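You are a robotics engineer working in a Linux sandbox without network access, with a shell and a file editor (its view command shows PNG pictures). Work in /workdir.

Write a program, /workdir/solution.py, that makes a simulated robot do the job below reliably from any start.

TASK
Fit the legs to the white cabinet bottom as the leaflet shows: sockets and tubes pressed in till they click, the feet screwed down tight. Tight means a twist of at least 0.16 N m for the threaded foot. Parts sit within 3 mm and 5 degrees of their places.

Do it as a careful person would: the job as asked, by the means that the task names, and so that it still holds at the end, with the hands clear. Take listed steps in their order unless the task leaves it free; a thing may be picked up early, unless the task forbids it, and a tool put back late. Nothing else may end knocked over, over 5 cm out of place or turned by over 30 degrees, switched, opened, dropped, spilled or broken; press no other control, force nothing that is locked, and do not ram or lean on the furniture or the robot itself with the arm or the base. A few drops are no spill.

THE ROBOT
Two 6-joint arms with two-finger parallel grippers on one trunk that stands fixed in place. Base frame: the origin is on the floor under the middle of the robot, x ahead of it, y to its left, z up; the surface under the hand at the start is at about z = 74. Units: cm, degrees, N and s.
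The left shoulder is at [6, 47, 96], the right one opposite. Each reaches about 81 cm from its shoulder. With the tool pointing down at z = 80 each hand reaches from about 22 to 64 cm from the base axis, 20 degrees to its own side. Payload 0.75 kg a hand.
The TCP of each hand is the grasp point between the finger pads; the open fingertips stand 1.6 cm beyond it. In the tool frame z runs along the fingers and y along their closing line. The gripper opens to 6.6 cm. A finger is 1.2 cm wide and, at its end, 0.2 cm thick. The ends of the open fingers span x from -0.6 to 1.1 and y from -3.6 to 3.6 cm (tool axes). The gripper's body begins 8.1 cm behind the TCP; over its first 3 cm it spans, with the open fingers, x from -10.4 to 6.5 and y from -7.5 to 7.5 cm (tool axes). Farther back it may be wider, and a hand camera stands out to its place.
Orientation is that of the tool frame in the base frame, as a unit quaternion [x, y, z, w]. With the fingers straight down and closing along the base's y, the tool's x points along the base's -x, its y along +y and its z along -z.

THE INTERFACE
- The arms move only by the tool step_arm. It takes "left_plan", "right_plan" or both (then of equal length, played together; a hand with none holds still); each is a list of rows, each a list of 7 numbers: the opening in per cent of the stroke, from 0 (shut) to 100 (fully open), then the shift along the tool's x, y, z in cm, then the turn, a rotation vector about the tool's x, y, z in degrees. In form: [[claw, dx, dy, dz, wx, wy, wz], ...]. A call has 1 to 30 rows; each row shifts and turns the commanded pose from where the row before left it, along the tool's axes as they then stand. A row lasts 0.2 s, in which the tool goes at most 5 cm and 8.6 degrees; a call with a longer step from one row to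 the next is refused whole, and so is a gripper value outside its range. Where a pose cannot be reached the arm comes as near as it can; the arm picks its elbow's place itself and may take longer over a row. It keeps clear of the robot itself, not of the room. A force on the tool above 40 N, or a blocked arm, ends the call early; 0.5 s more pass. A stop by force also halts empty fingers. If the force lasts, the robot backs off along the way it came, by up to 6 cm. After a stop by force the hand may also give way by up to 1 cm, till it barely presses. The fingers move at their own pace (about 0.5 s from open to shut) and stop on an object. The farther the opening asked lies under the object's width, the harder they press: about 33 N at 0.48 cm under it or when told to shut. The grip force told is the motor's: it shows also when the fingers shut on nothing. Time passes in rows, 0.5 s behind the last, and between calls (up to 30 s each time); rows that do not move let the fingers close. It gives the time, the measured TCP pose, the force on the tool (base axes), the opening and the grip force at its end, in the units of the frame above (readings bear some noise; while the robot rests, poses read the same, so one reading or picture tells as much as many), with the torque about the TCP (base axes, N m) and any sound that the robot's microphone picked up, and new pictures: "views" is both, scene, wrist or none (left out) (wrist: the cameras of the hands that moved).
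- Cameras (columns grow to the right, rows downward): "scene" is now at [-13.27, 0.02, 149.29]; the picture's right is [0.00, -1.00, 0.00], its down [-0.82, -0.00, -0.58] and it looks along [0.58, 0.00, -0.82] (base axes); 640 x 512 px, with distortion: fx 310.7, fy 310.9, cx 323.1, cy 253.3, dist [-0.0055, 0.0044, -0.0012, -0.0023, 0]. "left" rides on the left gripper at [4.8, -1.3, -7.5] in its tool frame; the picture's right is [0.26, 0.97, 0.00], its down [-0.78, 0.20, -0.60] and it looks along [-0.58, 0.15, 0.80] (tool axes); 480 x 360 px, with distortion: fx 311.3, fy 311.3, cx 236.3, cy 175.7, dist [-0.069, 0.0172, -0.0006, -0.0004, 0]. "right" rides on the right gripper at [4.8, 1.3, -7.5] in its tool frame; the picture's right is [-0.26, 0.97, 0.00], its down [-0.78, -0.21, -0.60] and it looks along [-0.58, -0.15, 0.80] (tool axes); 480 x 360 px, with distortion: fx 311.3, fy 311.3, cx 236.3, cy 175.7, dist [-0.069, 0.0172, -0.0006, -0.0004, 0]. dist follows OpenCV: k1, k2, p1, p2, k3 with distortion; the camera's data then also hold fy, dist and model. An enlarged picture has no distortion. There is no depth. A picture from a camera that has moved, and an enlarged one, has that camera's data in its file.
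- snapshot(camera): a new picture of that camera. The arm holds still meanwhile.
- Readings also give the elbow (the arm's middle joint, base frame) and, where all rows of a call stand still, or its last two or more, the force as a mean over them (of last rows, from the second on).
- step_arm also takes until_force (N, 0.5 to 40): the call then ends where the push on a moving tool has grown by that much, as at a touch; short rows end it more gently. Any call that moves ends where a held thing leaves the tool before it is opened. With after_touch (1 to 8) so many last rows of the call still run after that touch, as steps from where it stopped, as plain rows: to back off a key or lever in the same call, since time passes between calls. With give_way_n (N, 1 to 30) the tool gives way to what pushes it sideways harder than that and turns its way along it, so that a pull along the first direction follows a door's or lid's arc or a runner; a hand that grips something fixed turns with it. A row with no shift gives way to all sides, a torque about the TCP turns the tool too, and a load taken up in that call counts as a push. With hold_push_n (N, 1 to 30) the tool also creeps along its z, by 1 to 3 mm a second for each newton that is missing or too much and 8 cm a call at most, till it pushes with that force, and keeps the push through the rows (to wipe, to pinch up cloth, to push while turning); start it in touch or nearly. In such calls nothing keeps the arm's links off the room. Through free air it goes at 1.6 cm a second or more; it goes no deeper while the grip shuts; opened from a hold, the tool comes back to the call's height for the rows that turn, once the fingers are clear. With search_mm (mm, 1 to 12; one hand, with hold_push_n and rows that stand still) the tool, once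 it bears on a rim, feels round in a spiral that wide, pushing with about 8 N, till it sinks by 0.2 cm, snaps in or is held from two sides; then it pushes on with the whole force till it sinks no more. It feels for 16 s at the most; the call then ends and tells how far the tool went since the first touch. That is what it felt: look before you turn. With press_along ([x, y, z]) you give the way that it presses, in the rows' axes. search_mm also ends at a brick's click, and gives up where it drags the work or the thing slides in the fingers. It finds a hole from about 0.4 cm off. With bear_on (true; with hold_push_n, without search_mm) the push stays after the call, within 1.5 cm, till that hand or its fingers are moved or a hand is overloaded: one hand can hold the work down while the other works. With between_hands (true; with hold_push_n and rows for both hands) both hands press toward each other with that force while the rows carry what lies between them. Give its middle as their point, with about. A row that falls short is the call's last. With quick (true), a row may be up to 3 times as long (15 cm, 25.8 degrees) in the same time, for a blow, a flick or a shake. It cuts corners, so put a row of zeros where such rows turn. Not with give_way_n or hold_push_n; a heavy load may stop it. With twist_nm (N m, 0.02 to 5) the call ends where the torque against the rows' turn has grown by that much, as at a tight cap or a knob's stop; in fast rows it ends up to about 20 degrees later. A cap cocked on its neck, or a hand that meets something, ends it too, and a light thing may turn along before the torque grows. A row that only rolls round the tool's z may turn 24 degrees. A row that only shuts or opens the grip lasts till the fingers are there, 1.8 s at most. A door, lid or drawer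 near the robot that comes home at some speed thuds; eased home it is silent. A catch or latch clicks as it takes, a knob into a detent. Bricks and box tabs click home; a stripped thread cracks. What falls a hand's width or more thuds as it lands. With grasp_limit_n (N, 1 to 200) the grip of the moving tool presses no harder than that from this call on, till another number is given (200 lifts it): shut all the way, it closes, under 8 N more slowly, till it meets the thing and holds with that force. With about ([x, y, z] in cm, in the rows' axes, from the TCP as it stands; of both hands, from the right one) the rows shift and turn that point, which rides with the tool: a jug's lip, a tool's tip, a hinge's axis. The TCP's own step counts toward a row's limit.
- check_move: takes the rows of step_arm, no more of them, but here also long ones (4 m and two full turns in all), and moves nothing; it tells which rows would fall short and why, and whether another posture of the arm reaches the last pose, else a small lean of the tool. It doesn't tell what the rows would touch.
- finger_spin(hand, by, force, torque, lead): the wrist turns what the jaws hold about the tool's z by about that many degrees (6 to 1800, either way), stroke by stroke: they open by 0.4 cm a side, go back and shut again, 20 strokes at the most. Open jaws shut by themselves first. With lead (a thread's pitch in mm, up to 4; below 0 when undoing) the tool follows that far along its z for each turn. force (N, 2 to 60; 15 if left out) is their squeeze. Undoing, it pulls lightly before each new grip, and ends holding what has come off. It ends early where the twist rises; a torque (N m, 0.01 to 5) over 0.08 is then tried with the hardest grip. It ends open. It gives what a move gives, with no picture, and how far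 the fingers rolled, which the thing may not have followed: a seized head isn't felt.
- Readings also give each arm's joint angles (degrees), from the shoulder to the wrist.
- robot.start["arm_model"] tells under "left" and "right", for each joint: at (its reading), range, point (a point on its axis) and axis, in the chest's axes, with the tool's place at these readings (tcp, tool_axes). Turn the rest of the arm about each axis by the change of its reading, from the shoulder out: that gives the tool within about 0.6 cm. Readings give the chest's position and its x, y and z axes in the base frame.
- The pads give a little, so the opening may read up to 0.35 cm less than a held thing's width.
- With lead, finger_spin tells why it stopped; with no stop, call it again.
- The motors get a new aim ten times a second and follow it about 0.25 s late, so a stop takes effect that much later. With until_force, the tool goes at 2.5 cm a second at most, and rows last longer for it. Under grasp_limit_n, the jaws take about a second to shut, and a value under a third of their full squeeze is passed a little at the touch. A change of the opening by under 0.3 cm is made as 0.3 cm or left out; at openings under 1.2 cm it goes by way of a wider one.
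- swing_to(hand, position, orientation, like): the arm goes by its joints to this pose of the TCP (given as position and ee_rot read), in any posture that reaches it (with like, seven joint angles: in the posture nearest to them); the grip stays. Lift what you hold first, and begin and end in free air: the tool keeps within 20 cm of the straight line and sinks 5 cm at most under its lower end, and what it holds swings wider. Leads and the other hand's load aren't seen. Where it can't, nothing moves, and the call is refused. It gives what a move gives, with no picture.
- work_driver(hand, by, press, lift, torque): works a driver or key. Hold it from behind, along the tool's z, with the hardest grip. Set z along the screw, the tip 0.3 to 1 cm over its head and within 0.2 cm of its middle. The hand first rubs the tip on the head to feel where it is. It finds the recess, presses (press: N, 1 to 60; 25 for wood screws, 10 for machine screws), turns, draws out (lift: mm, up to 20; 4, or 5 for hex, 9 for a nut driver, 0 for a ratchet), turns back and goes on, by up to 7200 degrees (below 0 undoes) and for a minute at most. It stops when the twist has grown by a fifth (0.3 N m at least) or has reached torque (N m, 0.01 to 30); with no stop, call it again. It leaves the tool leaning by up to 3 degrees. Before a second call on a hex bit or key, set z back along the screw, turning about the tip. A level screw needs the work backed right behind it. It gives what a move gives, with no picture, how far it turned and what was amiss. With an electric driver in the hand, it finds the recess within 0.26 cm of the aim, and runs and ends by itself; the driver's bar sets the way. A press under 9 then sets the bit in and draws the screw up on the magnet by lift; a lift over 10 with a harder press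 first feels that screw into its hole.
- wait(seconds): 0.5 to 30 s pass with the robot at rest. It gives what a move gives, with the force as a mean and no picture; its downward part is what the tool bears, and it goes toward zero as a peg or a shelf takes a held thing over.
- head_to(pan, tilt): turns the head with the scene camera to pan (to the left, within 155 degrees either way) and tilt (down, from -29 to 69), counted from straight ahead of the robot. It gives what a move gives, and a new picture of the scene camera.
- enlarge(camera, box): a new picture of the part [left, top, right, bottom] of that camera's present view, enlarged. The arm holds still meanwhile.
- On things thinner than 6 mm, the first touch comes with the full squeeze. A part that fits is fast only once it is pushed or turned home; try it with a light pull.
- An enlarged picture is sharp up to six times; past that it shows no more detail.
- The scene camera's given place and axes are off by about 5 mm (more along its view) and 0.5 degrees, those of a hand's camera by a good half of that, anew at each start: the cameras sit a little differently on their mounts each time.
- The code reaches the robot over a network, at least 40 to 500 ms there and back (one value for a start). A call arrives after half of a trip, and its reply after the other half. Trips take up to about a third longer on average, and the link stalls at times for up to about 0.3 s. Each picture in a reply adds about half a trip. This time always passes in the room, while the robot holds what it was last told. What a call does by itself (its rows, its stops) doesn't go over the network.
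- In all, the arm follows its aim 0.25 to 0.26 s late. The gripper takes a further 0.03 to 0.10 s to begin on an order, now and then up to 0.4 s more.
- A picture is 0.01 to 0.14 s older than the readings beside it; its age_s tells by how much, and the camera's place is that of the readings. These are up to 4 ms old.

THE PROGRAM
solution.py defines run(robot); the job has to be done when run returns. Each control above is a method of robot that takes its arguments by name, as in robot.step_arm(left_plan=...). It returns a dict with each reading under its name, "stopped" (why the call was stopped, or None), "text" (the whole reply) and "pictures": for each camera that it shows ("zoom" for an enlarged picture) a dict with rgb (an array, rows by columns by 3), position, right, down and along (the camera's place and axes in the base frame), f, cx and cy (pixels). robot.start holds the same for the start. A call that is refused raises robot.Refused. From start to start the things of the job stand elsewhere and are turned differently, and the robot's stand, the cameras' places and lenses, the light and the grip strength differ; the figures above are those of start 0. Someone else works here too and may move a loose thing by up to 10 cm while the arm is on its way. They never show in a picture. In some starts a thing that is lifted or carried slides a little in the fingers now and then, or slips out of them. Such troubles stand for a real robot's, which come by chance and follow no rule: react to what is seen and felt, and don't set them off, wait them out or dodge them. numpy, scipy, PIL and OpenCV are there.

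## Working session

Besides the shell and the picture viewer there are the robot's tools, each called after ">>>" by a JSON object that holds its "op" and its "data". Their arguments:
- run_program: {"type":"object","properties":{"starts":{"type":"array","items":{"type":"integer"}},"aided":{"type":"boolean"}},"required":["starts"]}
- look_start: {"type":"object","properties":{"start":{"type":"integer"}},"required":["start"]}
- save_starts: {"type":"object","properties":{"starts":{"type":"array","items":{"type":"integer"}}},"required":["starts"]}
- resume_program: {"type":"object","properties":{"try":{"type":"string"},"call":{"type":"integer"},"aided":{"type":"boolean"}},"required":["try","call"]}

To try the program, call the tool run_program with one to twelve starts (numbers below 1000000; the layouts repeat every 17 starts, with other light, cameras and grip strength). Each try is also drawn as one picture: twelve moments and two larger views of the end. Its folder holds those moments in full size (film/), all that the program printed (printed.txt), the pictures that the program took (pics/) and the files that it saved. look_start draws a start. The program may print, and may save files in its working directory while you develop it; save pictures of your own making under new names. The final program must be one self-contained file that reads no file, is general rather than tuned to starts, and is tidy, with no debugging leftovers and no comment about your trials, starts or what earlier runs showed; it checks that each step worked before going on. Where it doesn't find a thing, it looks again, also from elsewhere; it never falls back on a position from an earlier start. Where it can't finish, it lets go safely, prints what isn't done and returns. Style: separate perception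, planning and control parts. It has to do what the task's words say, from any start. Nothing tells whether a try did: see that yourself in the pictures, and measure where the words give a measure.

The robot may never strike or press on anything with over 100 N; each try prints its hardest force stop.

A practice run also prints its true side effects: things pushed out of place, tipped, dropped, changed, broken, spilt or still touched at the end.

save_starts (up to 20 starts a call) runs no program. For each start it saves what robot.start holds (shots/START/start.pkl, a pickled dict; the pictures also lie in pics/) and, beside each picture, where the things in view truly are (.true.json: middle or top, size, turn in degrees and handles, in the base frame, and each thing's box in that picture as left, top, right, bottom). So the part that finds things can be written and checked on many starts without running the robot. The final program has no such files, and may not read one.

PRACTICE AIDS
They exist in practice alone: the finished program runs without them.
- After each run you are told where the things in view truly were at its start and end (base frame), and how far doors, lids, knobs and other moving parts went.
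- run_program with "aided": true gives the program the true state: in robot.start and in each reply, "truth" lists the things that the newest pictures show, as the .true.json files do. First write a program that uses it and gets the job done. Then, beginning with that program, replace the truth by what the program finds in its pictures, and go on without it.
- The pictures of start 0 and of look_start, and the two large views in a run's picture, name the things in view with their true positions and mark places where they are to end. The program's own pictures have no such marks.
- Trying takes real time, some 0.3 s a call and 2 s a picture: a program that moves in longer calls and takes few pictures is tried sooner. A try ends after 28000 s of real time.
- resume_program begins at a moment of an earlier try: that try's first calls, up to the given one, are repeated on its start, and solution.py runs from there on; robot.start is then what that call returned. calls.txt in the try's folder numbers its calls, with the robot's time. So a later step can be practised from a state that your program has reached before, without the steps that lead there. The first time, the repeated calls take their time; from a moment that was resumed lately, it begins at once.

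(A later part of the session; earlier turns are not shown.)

View /workdir/runs/002_start1/pics/000_scene.png

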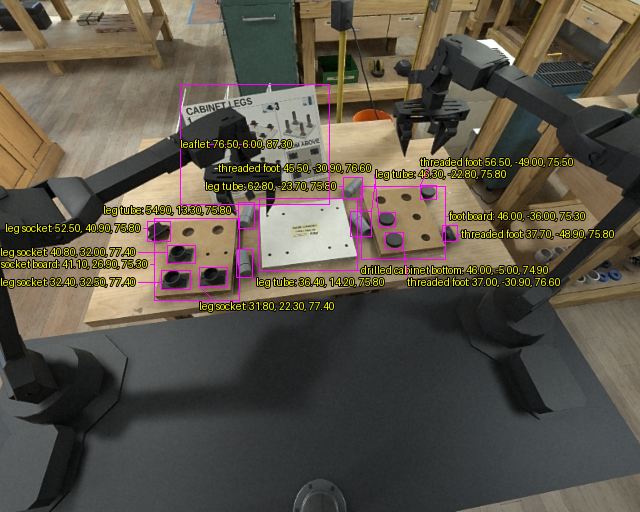

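```bash
cd /workdir; python3 -c "
import json,pickle
for s in range(17):
    d=pickle.load(open(f'shots/{s}/start.pkl','rb'))
    print('==',s,d['left_position'],d['right_position'],d['head pan, tilt'],d['chest position'],d['chest axes'][0],d['pictures']['scene']['position'])
    th={}
    for c in ['scene','left','right']:
        for t in json.load(open(f'shots/{s}/pics/000_{c}.true.json'))['things']:
            th[(t['name'],tuple(t['centre']))]=t
    for k in sorted(th):
        t=th[k]; print('   ',t['name'],t['centre'],t['size'],t['yaw'],t['tilt'],t['foot_top_z'],{a:b for a,b in t.items() if a not in ('name','centre','size','yaw','tilt','foot_top_z','box')} or '')
"
```

```text
== 0 [34.23, 8.99, 100.18] [35.65, -21.91, 107.35] [0.2, 54.8] [0.0, 0.01, 95.99] [1.0, 0.0004, 0.0] [-1.3270e+01  2.0000e-02  1.4929e+02]
    drilled cabinet bottom [51.0, 0.0, 74.9] [28.0, 24.0, 1.8] -90.0 0 [74.0, 75.8] 
    foot board [51.1, -29.6, 75.3] [20.0, 26.0, 2.7] -88.0 0 [74.0, 76.7] 
    leg socket [49.6, 17.8, 75.8] [7.0, 4.6, 3.9] 26.0 31 [73.0, 78.7] 
    leg socket [50.4, 44.4, 76.6] [7.0, 4.6, 3.9] -75.0 15 [73.7, 79.5] 
    leg socket [50.5, 25.9, 77.4] [7.0, 4.6, 3.9] -90.0 0 [75.5, 79.4] 
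    leg socket [63.3, 44.5, 76.0] [7.0, 4.6, 3.9] -16.0 0 [74.0, 77.9] 
    leg tube [52.0, -16.0, 75.8] [3.8, 3.8, 8.0] 93.0 92 [73.3, 78.3] 
    leg tube [59.4, -24.8, 78.9] [3.8, 3.8, 8.0] -88.0 0 [74.9, 82.9] 
    leg tube [59.5, 26.5, 78.9] [3.8, 3.8, 8.0] -90.0 0 [74.9, 82.9] 
    leg tube [59.5, 35.5, 78.9] [3.8, 3.8, 8.0] -90.0 0 [74.9, 82.9] 
    socket board [51.0, 31.0, 75.3] [20.0, 26.0, 2.7] -90.0 0 [74.0, 76.7] 
    threaded foot [41.9, -24.8, 76.6] [4.9, 4.9, 3.0] -88.0 0 [75.1, 78.2] 
    threaded foot [46.9, -42.9, 75.5] [4.9, 4.9, 3.0] 140.0 0 [74.0, 77.0] 
    threaded foot [50.4, -24.5, 76.6] [4.9, 4.9, 3.0] -88.0 0 [75.1, 78.2] 
    threaded foot [55.4, -42.3, 75.5] [4.9, 4.9, 3.0] 112.0 0 [74.0, 77.0] 
== 1 [34.74, 6.95, 99.38] [41.39, -32.29, 106.25] [-8.8, 55.4] [-0.01, -0.01, 96.0] [1.0, 0.0, 0.0] [-13.42  -1.13 149.22]
    drilled cabinet bottom [46.0, -5.0, 74.9] [28.0, 24.0, 1.8] -90.0 0 [74.0, 75.8] 
    foot board [46.0, -36.0, 75.3] [20.0, 26.0, 2.7] -90.0 0 [74.0, 76.7] 
    leaflet [76.5, 6.0, 87.3] [42.0, 19.3, 26.5] -79.0 0 [74.0, 100.5] 
    leg socket [31.8, 22.3, 77.4] [7.0, 4.6, 3.9] -93.0 0 [75.5, 79.4] 
    leg socket [32.4, 32.5, 77.4] [7.0, 4.6, 3.9] -93.0 0 [75.5, 79.4] 
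    leg socket [40.8, 32.0, 77.4] [7.0, 4.6, 3.9] -93.0 0 [75.5, 79.4] 
    leg socket [52.5, 40.9, 75.8] [7.0, 4.6, 3.9] 130.0 31 [73.0, 78.7] 
    leg tube [36.4, 14.2, 75.8] [3.8, 3.8, 8.0] -72.0 92 [73.3, 78.3] 
    leg tube [46.3, -22.8, 75.8] [3.8, 3.8, 8.0] 116.0 92 [73.3, 78.3] 
    leg tube [54.9, 13.3, 75.8] [3.8, 3.8, 8.0] -13.0 92 [73.8, 77.9] 
    leg tube [62.8, -23.7, 75.8] [3.8, 3.8, 8.0] 48.0 92 [73.3, 78.3] 
    socket board [41.1, 26.9, 75.3] [20.0, 26.0, 2.7] -93.0 0 [74.0, 76.7] 
    threaded foot [37.0, -30.9, 76.6] [4.9, 4.9, 3.0] -90.0 0 [75.1, 78.2] 
    threaded foot [37.7, -48.9, 75.8] [4.9, 4.9, 3.0] -9.0 51 [72.6, 79.0] 
    threaded foot [45.5, -30.9, 76.6] [4.9, 4.9, 3.0] -90.0 0 [75.1, 78.2] 
    threaded foot [56.5, -49.0, 75.5] [4.9, 4.9, 3.0] -88.0 0 [74.0, 77.1] 
== 2 [32.21, 14.72, 106.7] [33.35, -11.89, 99.52] [0.5, 47.9] [-0.0, 0.0, 96.01] [1.0, 0.0, 0.0] [-1.2580e+01  7.0000e-02  1.5023e+02]
    drilled cabinet bottom [51.0, 10.0, 74.9] [28.0, 24.0, 1.8] -90.0 0 [74.0, 75.8] 
    foot board [51.0, -21.0, 75.3] [20.0, 26.0, 2.7] -90.0 0 [74.0, 76.7] 
    leg socket [42.0, 46.1, 77.4] [7.0, 4.6, 3.9] -90.0 0 [75.5, 79.4] 
    leg socket [44.6, 54.2, 76.0] [7.0, 4.6, 3.9] 6.0 0 [74.0, 77.9] 
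    leg socket [50.5, 35.9, 77.4] [7.0, 4.6, 3.9] -90.0 0 [75.5, 79.4] 
    leg socket [56.6, 55.8, 75.8] [7.0, 4.6, 3.9] 65.0 31 [73.0, 78.7] 
    leg tube [48.6, -8.1, 75.8] [3.8, 3.8, 8.0] 0.0 92 [73.8, 77.9] 
    leg tube [59.5, -25.5, 78.9] [3.8, 3.8, 8.0] -90.0 0 [74.9, 82.9] 
    leg tube [59.5, 45.5, 78.9] [3.8, 3.8, 8.0] -90.0 0 [74.9, 82.9] 
    leg tube [63.3, 28.2, 75.8] [3.8, 3.8, 8.0] -14.0 92 [73.8, 77.9] 
    socket board [51.0, 41.0, 75.3] [20.0, 26.0, 2.7] -90.0 0 [74.0, 76.7] 
    threaded foot [42.0, -26.1, 76.6] [4.9, 4.9, 3.0] -90.0 0 [75.1, 78.2] 
    threaded foot [51.9, -33.6, 75.5] [4.9, 4.9, 3.0] 89.0 0 [74.0, 77.0] 
    threaded foot [58.6, -34.3, 75.5] [4.9, 4.9, 3.0] 173.0 0 [74.0, 77.1] 
    threaded foot [60.0, -9.0, 75.8] [4.9, 4.9, 3.0] -122.0 22 [73.1, 78.5] 
== 3 [27.47, 9.48, 107.98] [39.98, -21.27, 100.34] [1.0, 54.4] [0.01, 0.02, 96.01] [1.0, 0.0, 0.0] [-1.3220e+01  1.3000e-01  1.4936e+02]
    drilled cabinet bottom [43.7, 1.6, 74.9] [28.0, 24.0, 1.8] 1.0 0 [74.0, 75.8] 
    foot board [47.4, -27.0, 75.3] [20.0, 26.0, 2.7] -91.0 0 [74.0, 76.7] 
    leg socket [35.6, 21.5, 75.8] [7.0, 4.6, 3.9] 44.0 31 [73.0, 78.7] 
    leg socket [50.4, 21.7, 75.8] [7.0, 4.6, 3.9] -162.0 31 [73.0, 78.7] 
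    leg socket [52.0, 51.1, 75.8] [7.0, 4.6, 3.9] -78.0 31 [73.0, 78.7] 
    leg socket [59.8, 22.9, 75.8] [7.0, 4.6, 3.9] 23.0 31 [73.0, 78.7] 
    leg tube [54.8, -39.3, 75.8] [3.8, 3.8, 8.0] 177.0 92 [73.8, 77.9] 
    leg tube [55.7, 41.0, 78.9] [3.8, 3.8, 8.0] -88.0 0 [74.9, 82.9] 
    leg tube [56.0, -22.6, 78.9] [3.8, 3.8, 8.0] -91.0 0 [74.9, 82.9] 
    leg tube [58.6, 48.3, 75.8] [3.8, 3.8, 8.0] -104.0 92 [73.6, 78.1] 
    threaded foot [33.0, -40.0, 75.8] [4.9, 4.9, 3.0] 163.0 51 [72.6, 79.0] 
    threaded foot [41.5, -14.0, 75.8] [4.9, 4.9, 3.0] -91.0 52 [73.0, 78.7] 
    threaded foot [42.5, -39.1, 75.8] [4.9, 4.9, 3.0] -84.0 21 [73.5, 78.1] 
    threaded foot [47.0, -21.9, 76.6] [4.9, 4.9, 3.0] -91.0 0 [75.1, 78.2] 
== 4 [35.32, 0.97, 95.24] [38.64, -37.61, 106.52] [-0.8, 45.9] [0.01, 0.02, 96.0] [1.0, 0.0, 0.0] [-1.2390e+01 -1.1000e-01  1.5052e+02]
    drilled cabinet bottom [45.9, -4.6, 74.9] [28.0, 24.0, 1.8] -88.0 0 [74.0, 75.8] 
    foot board [42.8, -36.3, 75.3] [20.0, 26.0, 2.7] -89.0 0 [74.0, 76.7] 
    leaflet [76.8, 4.1, 87.3] [42.0, 19.3, 26.5] -104.0 0 [74.0, 100.5] 
    leg socket [32.3, 33.9, 77.4] [7.0, 4.6, 3.9] -92.0 0 [75.5, 79.4] 
    leg socket [36.6, 15.2, 75.8] [7.0, 4.6, 3.9] -1.0 31 [73.0, 78.7] 
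    leg socket [40.8, 33.5, 77.4] [7.0, 4.6, 3.9] -92.0 0 [75.5, 79.4] 
    leg socket [52.6, 14.5, 75.8] [7.0, 4.6, 3.9] -153.0 31 [73.0, 78.7] 
    leg tube [41.1, -23.0, 75.9] [3.8, 3.8, 8.0] 90.0 92 [73.2, 78.5] 
    leg tube [51.1, -23.3, 75.9] [3.8, 3.8, 8.0] 76.0 92 [73.3, 78.4] 
    leg tube [62.9, 43.7, 75.9] [3.8, 3.8, 8.0] -153.0 92 [73.2, 78.5] 
    socket board [41.1, 28.4, 75.3] [20.0, 26.0, 2.7] -92.0 0 [74.0, 76.7] 
    threaded foot [33.2, -23.4, 75.8] [4.9, 4.9, 3.0] 155.0 52 [72.4, 79.3] 
    threaded foot [38.8, -49.8, 75.8] [4.9, 4.9, 3.0] 147.0 51 [72.2, 79.4] 
    threaded foot [42.4, -41.5, 76.6] [4.9, 4.9, 3.0] -89.0 0 [75.1, 78.2] 
    threaded foot [49.8, -49.4, 75.8] [4.9, 4.9, 3.0] -148.0 52 [72.2, 79.5] 
== 5 [36.57, 66.49, 99.92] [33.21, -25.43, 107.85] [2.7, 55.3] [-0.01, -0.02, 96.01] [1.0, 0.0004, 0.0] [-13.33   0.34 149.23]
    drilled cabinet bottom [56.0, 0.0, 74.9] [28.0, 24.0, 1.8] -90.0 0 [74.0, 75.8] 
    foot board [55.2, -30.1, 75.3] [20.0, 26.0, 2.7] -90.0 0 [74.0, 76.7] 
    leg socket [41.1, 19.3, 75.8] [7.0, 4.6, 3.9] 122.0 31 [73.0, 78.7] 
    leg socket [45.7, 45.7, 75.8] [7.0, 4.6, 3.9] 124.0 31 [73.0, 78.7] 
    leg socket [56.1, 45.8, 75.8] [7.0, 4.6, 3.9] -49.0 31 [73.0, 78.7] 
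    leg socket [60.4, 17.9, 75.8] [7.0, 4.6, 3.9] -2.0 31 [73.0, 78.7] 
    leg tube [54.3, -17.9, 75.8] [3.8, 3.8, 8.0] -179.0 92 [73.8, 77.9] 
    leg tube [63.7, -34.5, 78.9] [3.8, 3.8, 8.0] -90.0 0 [74.9, 82.9] 
    leg tube [64.1, 44.7, 75.8] [3.8, 3.8, 8.0] 166.0 92 [73.8, 77.9] 
    leg tube [64.5, 26.5, 78.9] [3.8, 3.8, 8.0] -90.0 0 [74.9, 82.9] 
    threaded foot [45.1, -42.9, 75.5] [4.9, 4.9, 3.0] -18.0 0 [74.0, 77.0] 
    threaded foot [46.2, -25.0, 76.6] [4.9, 4.9, 3.0] -90.0 0 [75.1, 78.2] 
    threaded foot [53.2, -44.4, 75.5] [4.9, 4.9, 3.0] 85.0 0 [74.0, 77.1] 
    threaded foot [61.2, -43.0, 75.8] [4.9, 4.9, 3.0] 2.0 52 [73.0, 78.7] 
== 6 [38.78, 62.03, 93.96] [35.86, -33.77, 107.49] [-2.3, 49.2] [-0.01, -0.0, 96.02] [1.0, 0.0, 0.0] [-12.71  -0.32 150.05]
    drilled cabinet bottom [54.4, -9.8, 74.9] [28.0, 24.0, 1.8] -4.0 0 [74.0, 75.8] 
    foot board [56.0, -36.0, 75.3] [20.0, 26.0, 2.7] -90.0 0 [74.0, 76.7] 
    leg socket [44.4, 38.8, 75.8] [7.0, 4.6, 3.9] 1.0 31 [73.0, 78.7] 
    leg socket [58.6, 41.9, 76.3] [7.0, 4.6, 3.9] 1.0 95 [73.8, 78.7] 
    leg socket [60.6, 12.3, 75.8] [7.0, 4.6, 3.9] 4.0 31 [73.0, 78.7] 
    leg socket [67.7, 11.4, 75.8] [7.0, 4.6, 3.9] 137.0 31 [73.0, 78.7] 
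    leg tube [46.2, 13.3, 75.9] [3.8, 3.8, 8.0] -70.0 92 [73.5, 78.3] 
    leg tube [59.8, -48.9, 75.8] [3.8, 3.8, 8.0] -9.0 92 [73.8, 77.9] 
    leg tube [64.5, -40.5, 78.9] [3.8, 3.8, 8.0] -90.0 0 [74.9, 82.9] 
    leg tube [64.5, 21.5, 78.9] [3.8, 3.8, 8.0] -90.0 0 [74.9, 82.9] 
    socket board [56.0, 26.0, 75.3] [20.0, 26.0, 2.7] -90.0 0 [74.0, 76.7] 
    threaded foot [43.0, -48.6, 75.5] [4.9, 4.9, 3.0] 65.0 0 [74.0, 77.0] 
    threaded foot [47.0, -41.1, 76.6] [4.9, 4.9, 3.0] -90.0 0 [75.1, 78.2] 
    threaded foot [55.5, -41.1, 76.6] [4.9, 4.9, 3.0] -90.0 0 [75.1, 78.2] 
    threaded foot [55.5, -30.9, 76.6] [4.9, 4.9, 3.0] -90.0 0 [75.1, 78.2] 
== 7 [35.32, 2.7, 98.76] [39.01, -44.65, 104.0] [-9.1, 51.6] [0.01, 0.0, 95.99] [1.0, 0.0, 0.0] [-13.03  -1.23 149.72]
    drilled cabinet bottom [46.0, -10.0, 74.9] [28.0, 24.0, 1.8] -90.0 0 [74.0, 75.8] 
    foot board [46.0, -41.0, 75.3] [20.0, 26.0, 2.7] -90.0 0 [74.0, 76.7] 
    leaflet [76.9, 1.8, 87.3] [42.0, 19.3, 26.5] -89.0 0 [74.0, 100.5] 
    leg socket [34.3, 7.3, 76.0] [7.0, 4.6, 3.9] 12.0 0 [74.0, 77.9] 
    leg socket [36.5, 34.7, 75.8] [7.0, 4.6, 3.9] -23.0 31 [73.0, 78.7] 
    leg socket [45.5, 15.9, 77.4] [7.0, 4.6, 3.9] -90.0 0 [75.5, 79.4] 
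    leg socket [51.0, 35.3, 75.8] [7.0, 4.6, 3.9] 153.0 31 [73.0, 78.7] 
    leg tube [47.7, 8.0, 75.8] [3.8, 3.8, 8.0] 170.0 92 [73.8, 77.9] 
    leg tube [48.0, -53.6, 75.8] [3.8, 3.8, 8.0] -2.0 92 [73.8, 77.9] 
    leg tube [49.8, -28.3, 75.8] [3.8, 3.8, 8.0] -166.0 92 [73.8, 77.9] 
    leg tube [54.5, 16.5, 78.9] [3.8, 3.8, 8.0] -90.0 0 [74.9, 82.9] 
    socket board [46.0, 21.0, 75.3] [20.0, 26.0, 2.7] -90.0 0 [74.0, 76.7] 
    threaded foot [36.0, -54.7, 75.5] [4.9, 4.9, 3.0] -144.0 0 [74.0, 77.0] 
    threaded foot [37.0, -35.9, 76.6] [4.9, 4.9, 3.0] -90.0 0 [75.1, 78.2] 
    threaded foot [59.6, -28.2, 75.8] [4.9, 4.9, 3.0] -120.0 51 [72.6, 79.0] 
    threaded foot [61.9, -49.6, 75.8] [4.9, 4.9, 3.0] 9.0 51 [72.6, 79.0] 
== 8 [34.91, 5.67, 98.1] [41.78, -30.45, 100.06] [-1.9, 58.5] [0.02, 0.0, 96.01] [1.0, 0.0, 0.0] [-13.68  -0.24 148.83]
    drilled cabinet bottom [46.0, 0.0, 74.9] [28.0, 24.0, 1.8] -90.0 0 [74.0, 75.8] 
    foot board [46.0, -31.0, 75.3] [20.0, 26.0, 2.7] -90.0 0 [74.0, 76.7] 
    leg socket [36.5, 27.6, 77.4] [7.0, 4.6, 3.9] -92.0 0 [75.5, 79.4] 
    leg socket [36.9, 37.8, 77.4] [7.0, 4.6, 3.9] -92.0 0 [75.5, 79.4] 
    leg socket [45.0, 27.3, 77.4] [7.0, 4.6, 3.9] -92.0 0 [75.5, 79.4] 
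    leg socket [58.5, 45.7, 75.8] [7.0, 4.6, 3.9] 153.0 31 [73.0, 78.7] 
    leg tube [31.3, -43.2, 75.8] [3.8, 3.8, 8.0] 135.0 92 [73.8, 77.9] 
    leg tube [50.0, 44.4, 75.8] [3.8, 3.8, 8.0] -86.0 92 [73.0, 78.6] 
    leg tube [52.8, 17.4, 75.8] [3.8, 3.8, 8.0] -17.0 92 [73.8, 77.9] 
    leg tube [54.5, -35.5, 78.9] [3.8, 3.8, 8.0] -90.0 0 [74.9, 82.9] 
    socket board [45.7, 32.4, 75.3] [20.0, 26.0, 2.7] -92.0 0 [74.0, 76.7] 
    threaded foot [37.0, -36.1, 76.6] [4.9, 4.9, 3.0] -90.0 0 [75.1, 78.2] 
    threaded foot [38.4, -19.2, 75.9] [4.9, 4.9, 3.0] -115.0 24 [73.1, 78.6] 
    threaded foot [56.8, -45.0, 75.5] [4.9, 4.9, 3.0] -55.0 0 [74.0, 77.0] 
    threaded foot [59.2, -17.8, 75.8] [4.9, 4.9, 3.0] 165.0 51 [72.6, 79.0] 
== 9 [28.63, 4.72, 107.83] [39.6, -32.87, 106.71] [-9.4, 56.5] [0.01, 0.01, 96.01] [1.0, 0.0, 0.0] [-13.46  -1.19 148.96]
    drilled cabinet bottom [46.0, -10.0, 74.9] [28.0, 24.0, 1.8] -90.0 0 [74.0, 75.8] 
    foot board [46.0, -41.0, 75.3] [20.0, 26.0, 2.7] -90.0 0 [74.0, 76.7] 
    leg socket [33.8, 11.6, 77.4] [7.0, 4.6, 3.9] -44.0 0 [75.5, 79.4] 
    leg socket [34.9, 34.9, 76.0] [7.0, 4.6, 3.9] 178.0 0 [74.0, 77.9] 
    leg socket [45.5, 15.9, 77.4] [7.0, 4.6, 3.9] -90.0 0 [75.5, 79.4] 
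    leg socket [46.0, 35.0, 75.8] [7.0, 4.6, 3.9] 79.0 31 [73.0, 78.7] 
    leg tube [51.4, -54.0, 75.8] [3.8, 3.8, 8.0] -2.0 92 [73.8, 77.9] 
    leg tube [54.5, -36.5, 78.9] [3.8, 3.8, 8.0] -90.0 0 [74.9, 82.9] 
    leg tube [54.5, 25.5, 78.9] [3.8, 3.8, 8.0] -90.0 0 [74.9, 82.9] 
    leg tube [56.1, 8.1, 75.8] [3.8, 3.8, 8.0] -17.0 92 [73.8, 77.9] 
    socket board [46.0, 21.0, 75.3] [20.0, 26.0, 2.7] -90.0 0 [74.0, 76.7] 
    threaded foot [34.1, -54.1, 75.8] [4.9, 4.9, 3.0] -103.0 51 [72.6, 79.0] 
    threaded foot [38.1, -28.4, 75.8] [4.9, 4.9, 3.0] 72.0 51 [72.6, 79.0] 
    threaded foot [40.3, -53.2, 75.8] [4.9, 4.9, 3.0] -166.0 51 [72.6, 79.0] 
    threaded foot [53.3, -27.6, 75.8] [4.9, 4.9, 3.0] -168.0 51 [72.6, 79.0] 
== 10 [27.89, 8.17, 107.86] [32.27, -14.51, 105.85] [-1.7, 57.8] [-0.01, -0.01, 96.01] [1.0, 0.0, 0.0] [-13.6   -0.21 148.92]
    drilled cabinet bottom [51.3, 5.6, 74.9] [28.0, 24.0, 1.8] 15.0 0 [74.0, 75.8] 
    foot board [52.1, -27.6, 75.3] [20.0, 26.0, 2.7] -93.0 0 [74.0, 76.7] 
    leg socket [37.8, 44.2, 77.4] [7.0, 4.6, 3.9] 53.0 0 [75.5, 79.4] 
    leg socket [41.2, 30.8, 77.4] [7.0, 4.6, 3.9] -88.0 0 [75.5, 79.4] 
    leg socket [49.7, 31.1, 77.4] [7.0, 4.6, 3.9] -88.0 0 [75.5, 79.4] 
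    leg socket [59.2, 49.4, 75.8] [7.0, 4.6, 3.9] -173.0 31 [73.0, 78.7] 
    leg tube [44.3, -13.0, 75.8] [3.8, 3.8, 8.0] 10.0 92 [73.8, 77.9] 
    leg tube [50.8, 48.6, 75.8] [3.8, 3.8, 8.0] -82.0 92 [73.3, 78.3] 
    leg tube [61.8, -15.0, 75.9] [3.8, 3.8, 8.0] 82.0 92 [73.0, 78.7] 
    leg tube [61.9, 24.4, 75.8] [3.8, 3.8, 8.0] -76.0 92 [73.3, 78.3] 
    threaded foot [36.7, -38.4, 75.8] [4.9, 4.9, 3.0] 180.0 52 [72.4, 79.3] 
    threaded foot [42.8, -32.2, 76.6] [4.9, 4.9, 3.0] -93.0 0 [75.1, 78.2] 
    threaded foot [44.1, -39.9, 75.5] [4.9, 4.9, 3.0] -179.0 0 [74.0, 77.0] 
    threaded foot [50.4, -40.1, 75.8] [4.9, 4.9, 3.0] 102.0 51 [72.6, 79.0] 
== 11 [34.82, 6.36, 103.88] [37.09, -29.7, 104.96] [2.1, 60.4] [0.0, -0.0, 95.99] [1.0, 0.0, 0.0] [-13.91   0.25 148.61]
    drilled cabinet bottom [46.0, 0.0, 74.9] [28.0, 24.0, 1.8] -90.0 0 [74.0, 75.8] 
    foot board [46.0, -31.0, 75.3] [20.0, 26.0, 2.7] -90.0 0 [74.0, 76.7] 
    leg socket [31.6, 19.0, 75.8] [7.0, 4.6, 3.9] -11.0 31 [73.0, 78.7] 
    leg socket [43.9, 37.2, 77.4] [7.0, 4.6, 3.9] -88.0 0 [75.5, 79.4] 
    leg socket [44.2, 17.5, 75.8] [7.0, 4.6, 3.9] 90.0 31 [73.0, 78.7] 
    leg socket [50.5, 46.1, 75.8] [7.0, 4.6, 3.9] 3.0 31 [73.0, 78.7] 
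    leg tube [48.2, -43.9, 75.8] [3.8, 3.8, 8.0] 178.0 92 [73.8, 77.9] 
    leg tube [52.9, 36.8, 78.9] [3.8, 3.8, 8.0] -88.0 0 [74.9, 82.9] 
    leg tube [53.1, 27.8, 78.9] [3.8, 3.8, 8.0] -88.0 0 [74.9, 82.9] 
    leg tube [58.4, -43.5, 75.8] [3.8, 3.8, 8.0] 170.0 92 [73.8, 77.9] 
    socket board [44.5, 32.1, 75.3] [20.0, 26.0, 2.7] -88.0 0 [74.0, 76.7] 
    threaded foot [35.6, -43.8, 75.5] [4.9, 4.9, 3.0] -150.0 0 [74.0, 77.0] 
    threaded foot [41.6, -18.2, 75.8] [4.9, 4.9, 3.0] 16.0 52 [72.2, 79.5] 
    threaded foot [45.5, -36.1, 76.6] [4.9, 4.9, 3.0] -90.0 0 [75.1, 78.2] 
    threaded foot [52.3, -18.3, 75.8] [4.9, 4.9, 3.0] -40.0 51 [72.2, 79.4] 
== 12 [39.05, 61.51, 94.44] [38.52, -38.81, 107.62] [-4.8, 51.2] [-0.01, 0.0, 96.01] [1.0, 0.0, 0.0] [-12.91  -0.65 149.78]
    drilled cabinet bottom [50.0, -10.1, 74.9] [28.0, 24.0, 1.8] -91.0 0 [74.0, 75.8] 
    foot board [51.0, -41.0, 75.3] [20.0, 26.0, 2.7] -90.0 0 [74.0, 76.7] 
    leg socket [35.6, 25.4, 75.8] [7.0, 4.6, 3.9] 89.0 31 [73.0, 78.7] 
    leg socket [49.7, 35.0, 75.8] [7.0, 4.6, 3.9] -169.0 31 [73.0, 78.7] 
    leg socket [60.8, 8.0, 75.8] [7.0, 4.6, 3.9] 180.0 31 [73.0, 78.7] 
    leg socket [61.2, 34.4, 76.6] [7.0, 4.6, 3.9] -78.0 14 [73.8, 79.5] 
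    leg tube [50.9, 7.9, 75.8] [3.8, 3.8, 8.0] -6.0 92 [73.8, 77.9] 
    leg tube [57.9, -55.3, 75.8] [3.8, 3.8, 8.0] -177.0 92 [73.3, 78.3] 
    leg tube [59.5, 16.5, 78.9] [3.8, 3.8, 8.0] -90.0 0 [74.9, 82.9] 
    leg tube [64.4, -52.9, 75.8] [3.8, 3.8, 8.0] -155.0 92 [73.8, 77.9] 
    threaded foot [44.1, -54.6, 75.5] [4.9, 4.9, 3.0] -97.0 0 [74.0, 77.0] 
    threaded foot [50.5, -35.9, 76.6] [4.9, 4.9, 3.0] -90.0 0 [75.1, 78.2] 
    threaded foot [51.9, -28.0, 75.8] [4.9, 4.9, 3.0] -106.0 51 [72.6, 79.0] 
    threaded foot [67.0, -44.8, 75.8] [4.9, 4.9, 3.0] -97.0 51 [72.6, 79.0] 
== 13 [33.85, 10.49, 103.29] [27.14, -10.32, 106.72] [9.4, 59.3] [0.02, -0.0, 96.0] [1.0, 0.0, 0.0] [-13.87   1.13 148.73]
    drilled cabinet bottom [45.4, 11.1, 74.9] [28.0, 24.0, 1.8] -91.0 0 [74.0, 75.8] 
    foot board [44.5, -20.7, 75.3] [20.0, 26.0, 2.7] -86.0 0 [74.0, 76.7] 
    leaflet [73.0, 2.7, 87.3] [42.0, 19.3, 26.5] -82.0 0 [74.0, 100.5] 
    leg socket [33.6, 28.5, 76.0] [7.0, 4.6, 3.9] -163.0 0 [74.0, 77.9] 
    leg socket [36.9, 37.2, 77.4] [7.0, 4.6, 3.9] -91.0 0 [75.5, 79.4] 
    leg socket [37.5, 56.3, 75.8] [7.0, 4.6, 3.9] -145.0 31 [73.0, 78.7] 
    leg socket [49.4, 28.0, 77.0] [7.0, 4.6, 3.9] 131.0 6 [74.6, 79.4] 
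    leg tube [52.6, -15.6, 78.9] [3.8, 3.8, 8.0] -86.0 0 [74.9, 82.9] 
    leg tube [53.3, -24.5, 78.9] [3.8, 3.8, 8.0] -86.0 0 [74.9, 82.9] 
    leg tube [54.5, 46.5, 78.9] [3.8, 3.8, 8.0] -91.0 0 [74.9, 82.9] 
    leg tube [59.4, 30.1, 75.8] [3.8, 3.8, 8.0] -146.0 92 [73.8, 77.9] 
    socket board [45.9, 42.1, 75.3] [20.0, 26.0, 2.7] -91.0 0 [74.0, 76.7] 
    threaded foot [35.1, -16.3, 76.6] [4.9, 4.9, 3.0] -86.0 0 [75.1, 78.2] 
    threaded foot [40.5, -34.3, 75.5] [4.9, 4.9, 3.0] 147.0 0 [74.0, 77.1] 
    threaded foot [44.4, -25.8, 76.6] [4.9, 4.9, 3.0] -86.0 0 [75.1, 78.2] 
    threaded foot [46.2, -8.6, 75.8] [4.9, 4.9, 3.0] 164.0 23 [73.3, 78.4] 
== 14 [28.48, 5.48, 107.46] [43.56, -36.7, 98.06] [4.8, 42.0] [-0.01, 0.0, 96.01] [1.0, 0.0, 0.0] [-12.11   0.73 151.1 ]
    drilled cabinet bottom [46.0, -5.0, 74.9] [28.0, 24.0, 1.8] -90.0 0 [74.0, 75.8] 
    foot board [46.0, -36.0, 75.3] [20.0, 26.0, 2.7] -90.0 0 [74.0, 76.7] 
    leg socket [30.7, 13.4, 75.8] [7.0, 4.6, 3.9] -75.0 31 [73.0, 78.7] 
    leg socket [30.7, 37.0, 75.8] [7.0, 4.6, 3.9] -103.0 31 [73.0, 78.7] 
    leg socket [45.5, 31.1, 77.4] [7.0, 4.6, 3.9] -90.0 0 [75.5, 79.4] 
    leg socket [55.5, 12.3, 75.8] [7.0, 4.6, 3.9] 162.0 31 [73.0, 78.7] 
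    leg tube [36.5, -23.5, 75.8] [3.8, 3.8, 8.0] 174.0 92 [73.8, 77.9] 
    leg tube [45.3, 12.8, 75.8] [3.8, 3.8, 8.0] 176.0 92 [73.8, 77.9] 
    leg tube [54.5, -40.5, 78.9] [3.8, 3.8, 8.0] -90.0 0 [74.9, 82.9] 
    leg tube [55.5, 38.9, 75.8] [3.8, 3.8, 8.0] -14.0 92 [73.8, 77.9] 
    socket board [46.0, 26.0, 75.3] [20.0, 26.0, 2.7] -90.0 0 [74.0, 76.7] 
    threaded foot [35.2, -49.1, 75.5] [4.9, 4.9, 3.0] -90.0 0 [74.0, 77.1] 
    threaded foot [46.7, -48.5, 75.5] [4.9, 4.9, 3.0] -56.0 0 [74.0, 77.0] 
    threaded foot [47.3, -23.3, 75.8] [4.9, 4.9, 3.0] -156.0 51 [72.2, 79.4] 
    threaded foot [58.1, -48.7, 75.8] [4.9, 4.9, 3.0] -134.0 51 [72.3, 79.4] 
== 15 [35.37, 0.57, 95.17] [39.98, -39.11, 107.18] [-6.8, 48.5] [-0.0, 0.0, 96.0] [1.0, 0.0, 0.0] [-12.69  -0.95 150.15]
    drilled cabinet bottom [51.0, -10.0, 74.9] [28.0, 24.0, 1.8] -90.0 0 [74.0, 75.8] 
    foot board [51.0, -41.0, 75.3] [20.0, 26.0, 2.7] -90.0 0 [74.0, 76.7] 
    leg socket [36.7, 33.8, 75.8] [7.0, 4.6, 3.9] 29.0 31 [73.0, 78.7] 
    leg socket [43.9, 6.0, 76.3] [7.0, 4.6, 3.9] 1.0 93 [73.9, 78.7] 
    leg socket [49.0, 35.0, 75.8] [7.0, 4.6, 3.9] -157.0 31 [73.0, 78.7] 
    leg socket [50.5, 15.9, 77.4] [7.0, 4.6, 3.9] -90.0 0 [75.5, 79.4] 
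    leg tube [57.5, 8.0, 75.8] [3.8, 3.8, 8.0] -68.0 92 [73.3, 78.3] 
    leg tube [59.5, -45.5, 78.9] [3.8, 3.8, 8.0] -90.0 0 [74.9, 82.9] 
    leg tube [60.9, 33.9, 75.8] [3.8, 3.8, 8.0] -6.0 92 [73.8, 77.9] 
    leg tube [64.0, -28.7, 75.8] [3.8, 3.8, 8.0] 81.0 92 [73.3, 78.3] 
    socket board [51.0, 21.0, 75.3] [20.0, 26.0, 2.7] -90.0 0 [74.0, 76.7] 
    threaded foot [35.7, -48.4, 75.8] [4.9, 4.9, 3.0] -106.0 52 [72.4, 79.3] 
    threaded foot [50.5, -46.1, 76.6] [4.9, 4.9, 3.0] -90.0 0 [75.1, 78.2] 
    threaded foot [51.4, -29.0, 75.8] [4.9, 4.9, 3.0] -143.0 23 [73.1, 78.6] 
    threaded foot [56.6, -54.2, 75.5] [4.9, 4.9, 3.0] 2.0 0 [74.0, 77.1] 
== 16 [34.45, 8.16, 99.73] [38.24, -25.54, 101.44] [1.0, 46.2] [-0.01, -0.0, 95.98] [1.0, 0.0, 0.0] [-1.2420e+01  1.4000e-01  1.5048e+02]
    drilled cabinet bottom [50.5, 5.3, 74.9] [28.0, 24.0, 1.8] 177.0 0 [74.0, 75.8] 
    foot board [48.6, -24.3, 75.3] [20.0, 26.0, 2.7] -91.0 0 [74.0, 76.7] 
    leg socket [31.5, 43.4, 75.8] [7.0, 4.6, 3.9] -88.0 31 [73.0, 78.7] 
    leg socket [47.5, 27.6, 77.4] [7.0, 4.6, 3.9] -76.0 0 [75.5, 79.4] 
    leg socket [57.6, 48.2, 76.0] [7.0, 4.6, 3.9] -166.0 0 [74.0, 77.9] 
    leg socket [61.3, 22.5, 75.8] [7.0, 4.6, 3.9] -149.0 31 [73.0, 78.7] 
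    leg tube [42.2, 44.7, 75.8] [3.8, 3.8, 8.0] -4.0 92 [73.8, 77.9] 
    leg tube [44.5, -11.8, 75.8] [3.8, 3.8, 8.0] 78.0 92 [73.3, 78.3] 
    leg tube [54.0, 39.0, 78.9] [3.8, 3.8, 8.0] -76.0 0 [74.9, 82.9] 
    leg tube [57.0, -29.0, 78.9] [3.8, 3.8, 8.0] -91.0 0 [74.9, 82.9] 
    socket board [46.8, 32.6, 75.3] [20.0, 26.0, 2.7] -76.0 0 [74.0, 76.7] 
    threaded foot [39.7, -19.0, 76.6] [4.9, 4.9, 3.0] -91.0 0 [75.1, 78.2] 
    threaded foot [40.9, -37.2, 75.8] [4.9, 4.9, 3.0] 136.0 52 [72.4, 79.3] 
    threaded foot [48.4, -37.0, 75.5] [4.9, 4.9, 3.0] 20.0 0 [74.0, 77.0] 
    threaded foot [57.6, -19.6, 76.6] [4.9, 4.9, 3.0] -152.0 0 [75.1, 78.2] 
```

```bash
cd /workdir; cat > solution.py <<'E'
import numpy as np, pickle
from PIL import Image
def run(robot):
    print(robot.start.keys())
    print(robot.start.get('truth'))
    print([a for a in dir(robot) if not a.startswith('__')])
    r=robot.swing_to(hand='left',position=[25,40,105],orientation=[0,1,0,0])
    print(r['text'])
    r=robot.swing_to(hand='right',position=[25,-40,105],orientation=[0,1,0,0])
    print(r['text'])
    r=robot.snapshot(camera='scene')
    for box in ([210,60,360,180],[220,70,300,130],[280,70,360,130],[220,110,300,170],[280,110,360,170],[160,165,280,260],[265,175,385,265],[360,165,480,260]):
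        r=robot.enlarge(camera='scene',box=box)
        print(r['text'])
        print({a:(b if a!='rgb' else b.shape) for a,b in r['pictures']['zoom'].items()})
E
```

```text
(no output)
```

>>> {"op": "run_program", "data": {"starts": [0], "aided": true}}

```text
start 0: the program ran to its end; ended at 6 s after 11 calls; force stops 0; side effects: none; picture: runs/003_start0/film.png
truly, at the start (base frame, cm): drilled cabinet bottom middle [51.0, 0.0, 74.9], turned -90.0 degrees; leg socket middle [50.4, 44.4, 76.6], turned -75.0 degrees; leg socket middle [50.5, 25.9, 77.4], turned -90.0 degrees; leg socket middle [63.3, 44.5, 76.0], turned -16.0 degrees; leg socket middle [49.6, 17.8, 75.8], turned 26.0 degrees; leg tube middle [59.5, 35.5, 78.9], turned -90.0 degrees; leg tube middle [59.4, -24.8, 78.9], turned -88.0 degrees; leg tube middle [59.5, 26.5, 78.9], turned -90.0 degrees; leg tube middle [52.0, -16.0, 75.8], turned 93.0 degrees; threaded foot middle [50.4, -24.5, 76.6], turned -88.0 degrees; threaded foot middle [46.9, -42.9, 75.5], turned 140.0 degrees; threaded foot middle [41.9, -24.8, 76.6], turned -88.0 degrees; threaded foot middle [55.4, -42.3, 75.5], turned 112.0 degrees; foot board middle [51.1, -29.6, 75.3], turned -88.0 degrees; socket board middle [51.0, 31.0, 75.3], turned -90.0 degrees
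truly, at the end (base frame, cm): drilled cabinet bottom middle [51.0, 0.0, 74.9], turned -90.0 degrees; leg socket middle [50.4, 44.4, 76.6], turned -75.0 degrees; leg socket middle [50.5, 25.9, 77.4], turned -90.0 degrees; leg socket middle [63.3, 44.5, 76.0], turned -16.0 degrees; leg socket middle [49.6, 17.8, 75.8], turned 26.0 degrees; leg tube middle [59.5, 35.5, 78.9], turned -90.0 degrees; leg tube middle [59.4, -24.8, 78.9], turned -88.0 degrees; leg tube middle [59.5, 26.5, 78.9], turned -90.0 degrees; leg tube middle [52.0, -16.0, 75.8], turned 93.0 degrees; threaded foot middle [50.4, -24.5, 76.6], turned -88.0 degrees; threaded foot middle [46.9, -42.9, 75.5], turned 140.0 degrees; threaded foot middle [41.9, -24.8, 76.6], turned -88.0 degrees; threaded foot middle [55.4, -42.3, 75.5], turned 112.0 degrees; socket board middle [51.0, 31.0, 75.3], turned -90.0 degrees; foot board middle [51.1, -29.6, 75.3], turned -88.0 degrees
osition': array([-1.3270e+01,  3.0000e-02,  1.4929e+02]), 'right': array([ 0.0034, -1.    ,  0.    ]), 'down': array([-0.8176, -0.0028, -0.5758]), 'along': array([ 0.5758,  0.002 , -0.8176]), 'f': 1324.6, 'cx': 481.1, 'cy': 823.5, 'age_s': 0.032, 'rgb': (512, 640, 3)}
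8.00 times; it has an f, cx and cy of its own
{'position': array([-1.3270e+01,  3.0000e-02,  1.4929e+02]), 'right': array([ 0.0034, -1.    ,  0.    ]), 'down': array([-0.8176, -0.0028, -0.5758]), 'along': array([ 0.5758,  0.002 , -0.8176]), 'f': 2487.1, 'cx': 822.5, 'cy': 1480.6, 'age_s': 0.018, 'rgb': (512, 640, 3)}
7.99 times; it has an f, cx and cy of its own
{'position': array([-1.3270e+01,  3.0000e-02,  1.4929e+02]), 'right': array([ 0.0034, -1.    ,  0.    ]), 'down': array([-0.8176, -0.0028, -0.5758]), 'along': array([ 0.5758,  0.002 , -0.8176]), 'f': 2482.1, 'cx': 342.8, 'cy': 1479.4, 'age_s': 0.037, 'rgb': (512, 640, 3)}
8.01 times; it has an f, cx and cy of its own
{'position': array([-1.3270e+01,  3.0000e-02,  1.4929e+02]), 'right': array([ 0.0034, -1.    ,  0.    ]), 'down': array([-0.8176, -0.0028, -0.5758]), 'along': array([ 0.5758,  0.002 , -0.8176]), 'f': 2489.7, 'cx': 824.0, 'cy': 1161.8, 'age_s': 0.046, 'rgb': (512, 640, 3)}
7.99 times; it has an f, cx and cy of its own
{'position': array([-1.3270e+01,  3.0000e-02,  1.4929e+02]), 'right': array([ 0.0034, -1.    ,  0.    ]), 'down': array([-0.8176, -0.0028, -0.5758]), 'along': array([ 0.5758,  0.002 , -0.8176]), 'f': 2482.1, 'cx': 343.4, 'cy': 1160.1, 'age_s': 0.022, 'rgb': (512, 640, 3)}
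5.34 times; it has an f, cx and cy of its own
{'position': array([-1.3270e+01,  3.0000e-02,  1.4929e+02]), 'right': array([ 0.0034, -1.    ,  0.    ]), 'down': array([-0.8176, -0.0028, -0.5758]), 'along': array([ 0.5758,  0.002 , -0.8176]), 'f': 1660.3, 'cx': 869.7, 'cy': 473.3, 'age_s': 0.041, 'rgb': (512, 640, 3)}
5.33 times; it has an f, cx and cy of its own
{'position': array([-1.3270e+01,  3.0000e-02,  1.4929e+02]), 'right': array([ 0.0034, -1.    ,  0.    ]), 'down': array([-0.8176, -0.0028, -0.5758]), 'along': array([ 0.5758,  0.002 , -0.8176]), 'f': 1655.8, 'cx': 309.3, 'cy': 433.4, 'age_s': 0.017, 'rgb': (512, 640, 3)}
5.30 times; it has an f, cx and cy of its own
{'position': array([-1.3270e+01,  3.0000e-02,  1.4929e+02]), 'right': array([ 0.0034, -1.    ,  0.    ]), 'down': array([-0.8176, -0.0028, -0.5758]), 'along': array([ 0.5758,  0.002 , -0.8176]), 'f': 1648.0, 'cx': -196.1, 'cy': 472.3, 'age_s': 0.039, 'rgb': (512, 640, 3)}
```

```bash
cd /workdir; ls runs/003_start0 runs/003_start0/*/; cat runs/003_start0/calls.txt; head -c 6000 runs/003_start0/printed.txt
```

```text
runs/003_start0:
calls.txt
film
film.png
pics
printed.txt
solution.py

runs/003_start0/film/:
00_0s.png
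01_0s.png
02_0s.png
03_4s.png
04_4s.png
05_4s.png
06_4s.png
07_4s.png
08_4s.png
09_6s.png
10_6s.png
11_6s.png

runs/003_start0/pics/:
000_left.json
000_left.png
000_right.json
000_right.png
000_scene.json
000_scene.png
003_scene.json
003_scene.png
004_zoom.json
004_zoom.png
005_zoom.json
005_zoom.png
006_zoom.json
006_zoom.png
007_zoom.json
007_zoom.png
008_zoom.json
008_zoom.png
009_zoom.json
009_zoom.png
010_zoom.json
010_zoom.png
011_zoom.json
011_zoom.png
1 1.8 s swing_to
2 3.5 s swing_to
3 3.6 s snapshot
4 3.8 s enlarge
5 4.1 s enlarge
6 4.3 s enlarge
7 4.5 s enlarge
8 4.7 s enlarge
9 4.9 s enlarge
10 5.1 s enlarge
11 5.4 s enlarge
dict_keys(['stopped', 'text', 'time', 'left_position', 'left_ee_rot', 'left_force', 'left_wrist_torque', 'left_finger_gap', 'left_finger_force', 'left_joint angles', 'left_elbow', 'right_position', 'right_ee_rot', 'right_force', 'right_wrist_torque', 'right_finger_gap', 'right_finger_force', 'right_joint angles', 'right_elbow', 'chest position', 'chest axes', 'head pan, tilt', 'truth', 'pictures', 'arm_model'])
[{'name': 'drilled cabinet bottom', 'centre': [51.0, 0.0, 74.9], 'size': [28.0, 24.0, 1.8], 'yaw': -90.0, 'tilt': 0, 'foot_top_z': [74.0, 75.8]}, {'name': 'leg socket', 'centre': [50.4, 44.4, 76.6], 'size': [7.0, 4.6, 3.9], 'yaw': -75.0, 'tilt': 15, 'foot_top_z': [73.7, 79.5]}, {'name': 'leg socket', 'centre': [50.5, 25.9, 77.4], 'size': [7.0, 4.6, 3.9], 'yaw': -90.0, 'tilt': 0, 'foot_top_z': [75.5, 79.4]}, {'name': 'leg socket', 'centre': [63.3, 44.5, 76.0], 'size': [7.0, 4.6, 3.9], 'yaw': -16.0, 'tilt': 0, 'foot_top_z': [74.0, 77.9]}, {'name': 'leg socket', 'centre': [49.6, 17.8, 75.8], 'size': [7.0, 4.6, 3.9], 'yaw': 26.0, 'tilt': 31, 'foot_top_z': [73.0, 78.7]}, {'name': 'leg tube', 'centre': [59.5, 35.5, 78.9], 'size': [3.8, 3.8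, 8.0], 'yaw': -90.0, 'tilt': 0, 'foot_top_z': [74.9, 82.9]}, {'name': 'leg tube', 'centre': [59.4, -24.8, 78.9], 'size': [3.8, 3.8, 8.0], 'yaw': -88.0, 'tilt': 0, 'foot_top_z': [74.9, 82.9]}, {'name': 'leg tube', 'centre': [59.5, 26.5, 78.9], 'size': [3.8, 3.8, 8.0], 'yaw': -90.0, 'tilt': 0, 'foot_top_z': [74.9, 82.9]}, {'name': 'leg tube', 'centre': [52.0, -16.0, 75.8], 'size': [3.8, 3.8, 8.0], 'yaw': 93.0, 'tilt': 92, 'foot_top_z': [73.3, 78.3]}, {'name': 'threaded foot', 'centre': [50.4, -24.5, 76.6], 'size': [4.9, 4.9, 3.0], 'yaw': -88.0, 'tilt': 0, 'foot_top_z': [75.1, 78.2]}, {'name': 'threaded foot', 'centre': [46.9, -42.9, 75.5], 'size': [4.9, 4.9, 3.0], 'yaw': 140.0, 'tilt': 0, 'foot_top_z': [74.0, 77.0]}, {'name': 'threaded foot', 'centre': [41.9, -24.8, 76.6], 'size': [4.9, 4.9, 3.0], 'yaw': -88.0, 'tilt': 0, 'foot_top_z': [75.1, 78.2]}, {'name': 'threaded foot', 'centre': [55.4, -42.3, 75.5], 'size': [4.9, 4.9, 3.0], 'yaw': 112.0, 'tilt': 0, 'foot_top_z': [74.0, 77.0]}, {'name': 'foot board', 'centre': [51.1, -29.6, 75.3], 'size': [20.0, 26.0, 2.7], 'yaw': -88.0, 'tilt': 0, 'foot_top_z': [74.0, 76.7]}, {'name': 'socket board', 'centre': [51.0, 31.0, 75.3], 'size': [20.0, 26.0, 2.7], 'yaw': -90.0, 'tilt': 0, 'foot_top_z': [74.0, 76.7]}]
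['Refused', '_answer', '_n', 'start']
time: 1.8
left_position: [25.31, 39.88, 104.66]
left_ee_rot: [-0.001, 1.0, 0.002, -0.006]
left_force: [5.8, -3.4, 2.5]
left_wrist_torque: [-0.02, -0.23, 0.03]
left_finger_gap: 6.6
left_finger_force: 0.0
left_joint angles: [20.3, -28.6, 0.0, 119.7, 0.0, 89.7, 20.4]
left_elbow: [-2.61, 50.22, 125.19]
right_position: [35.66, -21.94, 107.36]
right_ee_rot: [-0.001, 1.0, -0.005, -0.003]
right_force: [-1.2, -2.4, -1.1]
right_wrist_torque: [0.08, 0.0, 0.01]
right_finger_gap: 6.6
right_finger_force: 0.1
right_joint angles: [40.3, 6.1, 0.0, 79.8, -0.2, 94.8, 40.1]
right_elbow: [13.0, -41.09, 125.19]
chest position: [0.0, 0.01, 95.99]
chest axes: [[1.0, 0.0001, 0.0], [-0.0001, 1.0, 0.0], [0.0, 0.0, 1.0]]
head pan, tilt: [0.2, 54.8]
time: 3.5
left_position: [25.17, 39.91, 104.6]
left_ee_rot: [-0.002, 1.0, 0.001, -0.007]
left_force: [6.6, -2.2, 2.2]
left_wrist_torque: [-0.02, -0.19, 0.02]
left_finger_gap: 6.6
left_finger_force: 0.2
left_joint angles: [20.2, -28.8, 0.0, 120.0, 0.1, 89.8, 20.3]
left_elbow: [-2.7, 50.2, 125.18]
right_position: [25.15, -39.95, 104.71]
right_ee_rot: [0.001, 1.0, -0.004, -0.008]
right_force: [5.3, 2.9, 4.3]
right_wrist_torque: [-0.14, 0.24, -0.01]
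right_finger_gap: 6.6
right_finger_force: 0.1
right_joint angles: [20.3, -28.8, 0.0, 119.7, 0.0, 90.1, 20.3]
right_elbow: [-2.71, -50.2, 125.2]
chest position: [0.0, 0.01, 95.99]
chest axes: [[1.0, 0.0, 0.0], [0.0, 1.0, 0.0], [0.0, 0.0, 1.0]]
head pan, tilt: [0.2, 54.8]
4.26 times; it has an f, cx and cy of its own
{'position': array([-1.3270e+01,  3.0000e-02,  1.4929e+02]), 'right': array([ 0.0034, -1.    ,  0.    ]), 'down': array([-0.8176, -0.0028, -0.5758]), 'along': array([ 0.5758,  0.002 , -0.8176]), 'f': 1324.6, 'cx': 481.1, 'cy': 823.5, 'age_s': 0.032, 'rgb': (512, 640, 3)}
8.00 times; it has an f, cx and cy of its own
{'position': array([-1.3270e+01,  3.0000e-02,  1.4929e+02]), 'right': array([ 0.0034, -1.    ,  0.    ]), 'down': array([-0.8176, -0.0028, -0.5758]), 'along': array([ 0.5758,  0.002 , -0.8176]), 'f': 2487.1, 'cx': 822.5, 'cy': 1480.6, 'age_s': 0.018, 'rgb': (512, 640, 3)}
7.99 times; it has an f, cx and cy of its own
{'position': array([-1.3270e+01,  3.0000e-02,  1.4929e+02]), 'right': array([ 0.0034, -1.    ,  0.    ]), 'down': array([-0.8176, -0.0028, -0.5758]), 'along': array([ 0.5758,  0.002 , -0.8176]), 'f': 2482.1, 'cx': 342.8, 'cy': 1479.4, 'age_s': 0.037, 'rgb': (512, 640, 3)}
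8.01 times; it has an f, cx and cy of its own
{'position': array([-1.3270e+01,  3.0000e-02,  1.4929e+02]), 'right': array([ 0.0034, -1.    ,  0.    ]), 'down': array([-0.8176, -0.0028, -0.5758]), 'along': array([ 0.5758,  0.002 , -0.8176]), 'f': 2489.7, 'cx': 824.0, 'cy': 1161.8, 'age_s': 0.046, 'rgb': (512, 640, 3)}
7.99 times; it has an f, cx and cy of its own
{'position': array([-1.3270e+01,  3.0000e-02,  1.4929e+02]), 'right': array([ 0.0034, -1.    ,  0.    ]), 'down': array([-0.8176, -0.0028, -0.5758]), 'along': array([ 0.5758,  0.002 , -0.8176]), 'f': 2482.1, 'cx': 343.4, 'cy': 1160.1, 'age_s': 0.022, 'rgb': (512, 640, 3)}
5.34 times; it has an f, cx and cy of its own
{'position': array([-1.3270e+01,  3.0000e-02,  1.4929e+02]), 'right': array([ 0.0034, -1.    ,  0.    ]), 'down': array([-0.8176, -0.0028, -0.5758]), 'along': array([ 0.5758,  0.002 , -0.8176]), 'f': 1660.3, 'cx': 869.7, 'cy': 473.3, 'age_s': 0.041, 'rgb': (512, 640, 3)}
5.33 times; it has an f, cx and cy of its own
{'position': array([-1.3270e+01,  3.0000e-02,  1.4929e+02]), 'right': array([ 0.0034, -1.    ,  0.    ]), 'down': array([-0.8
```

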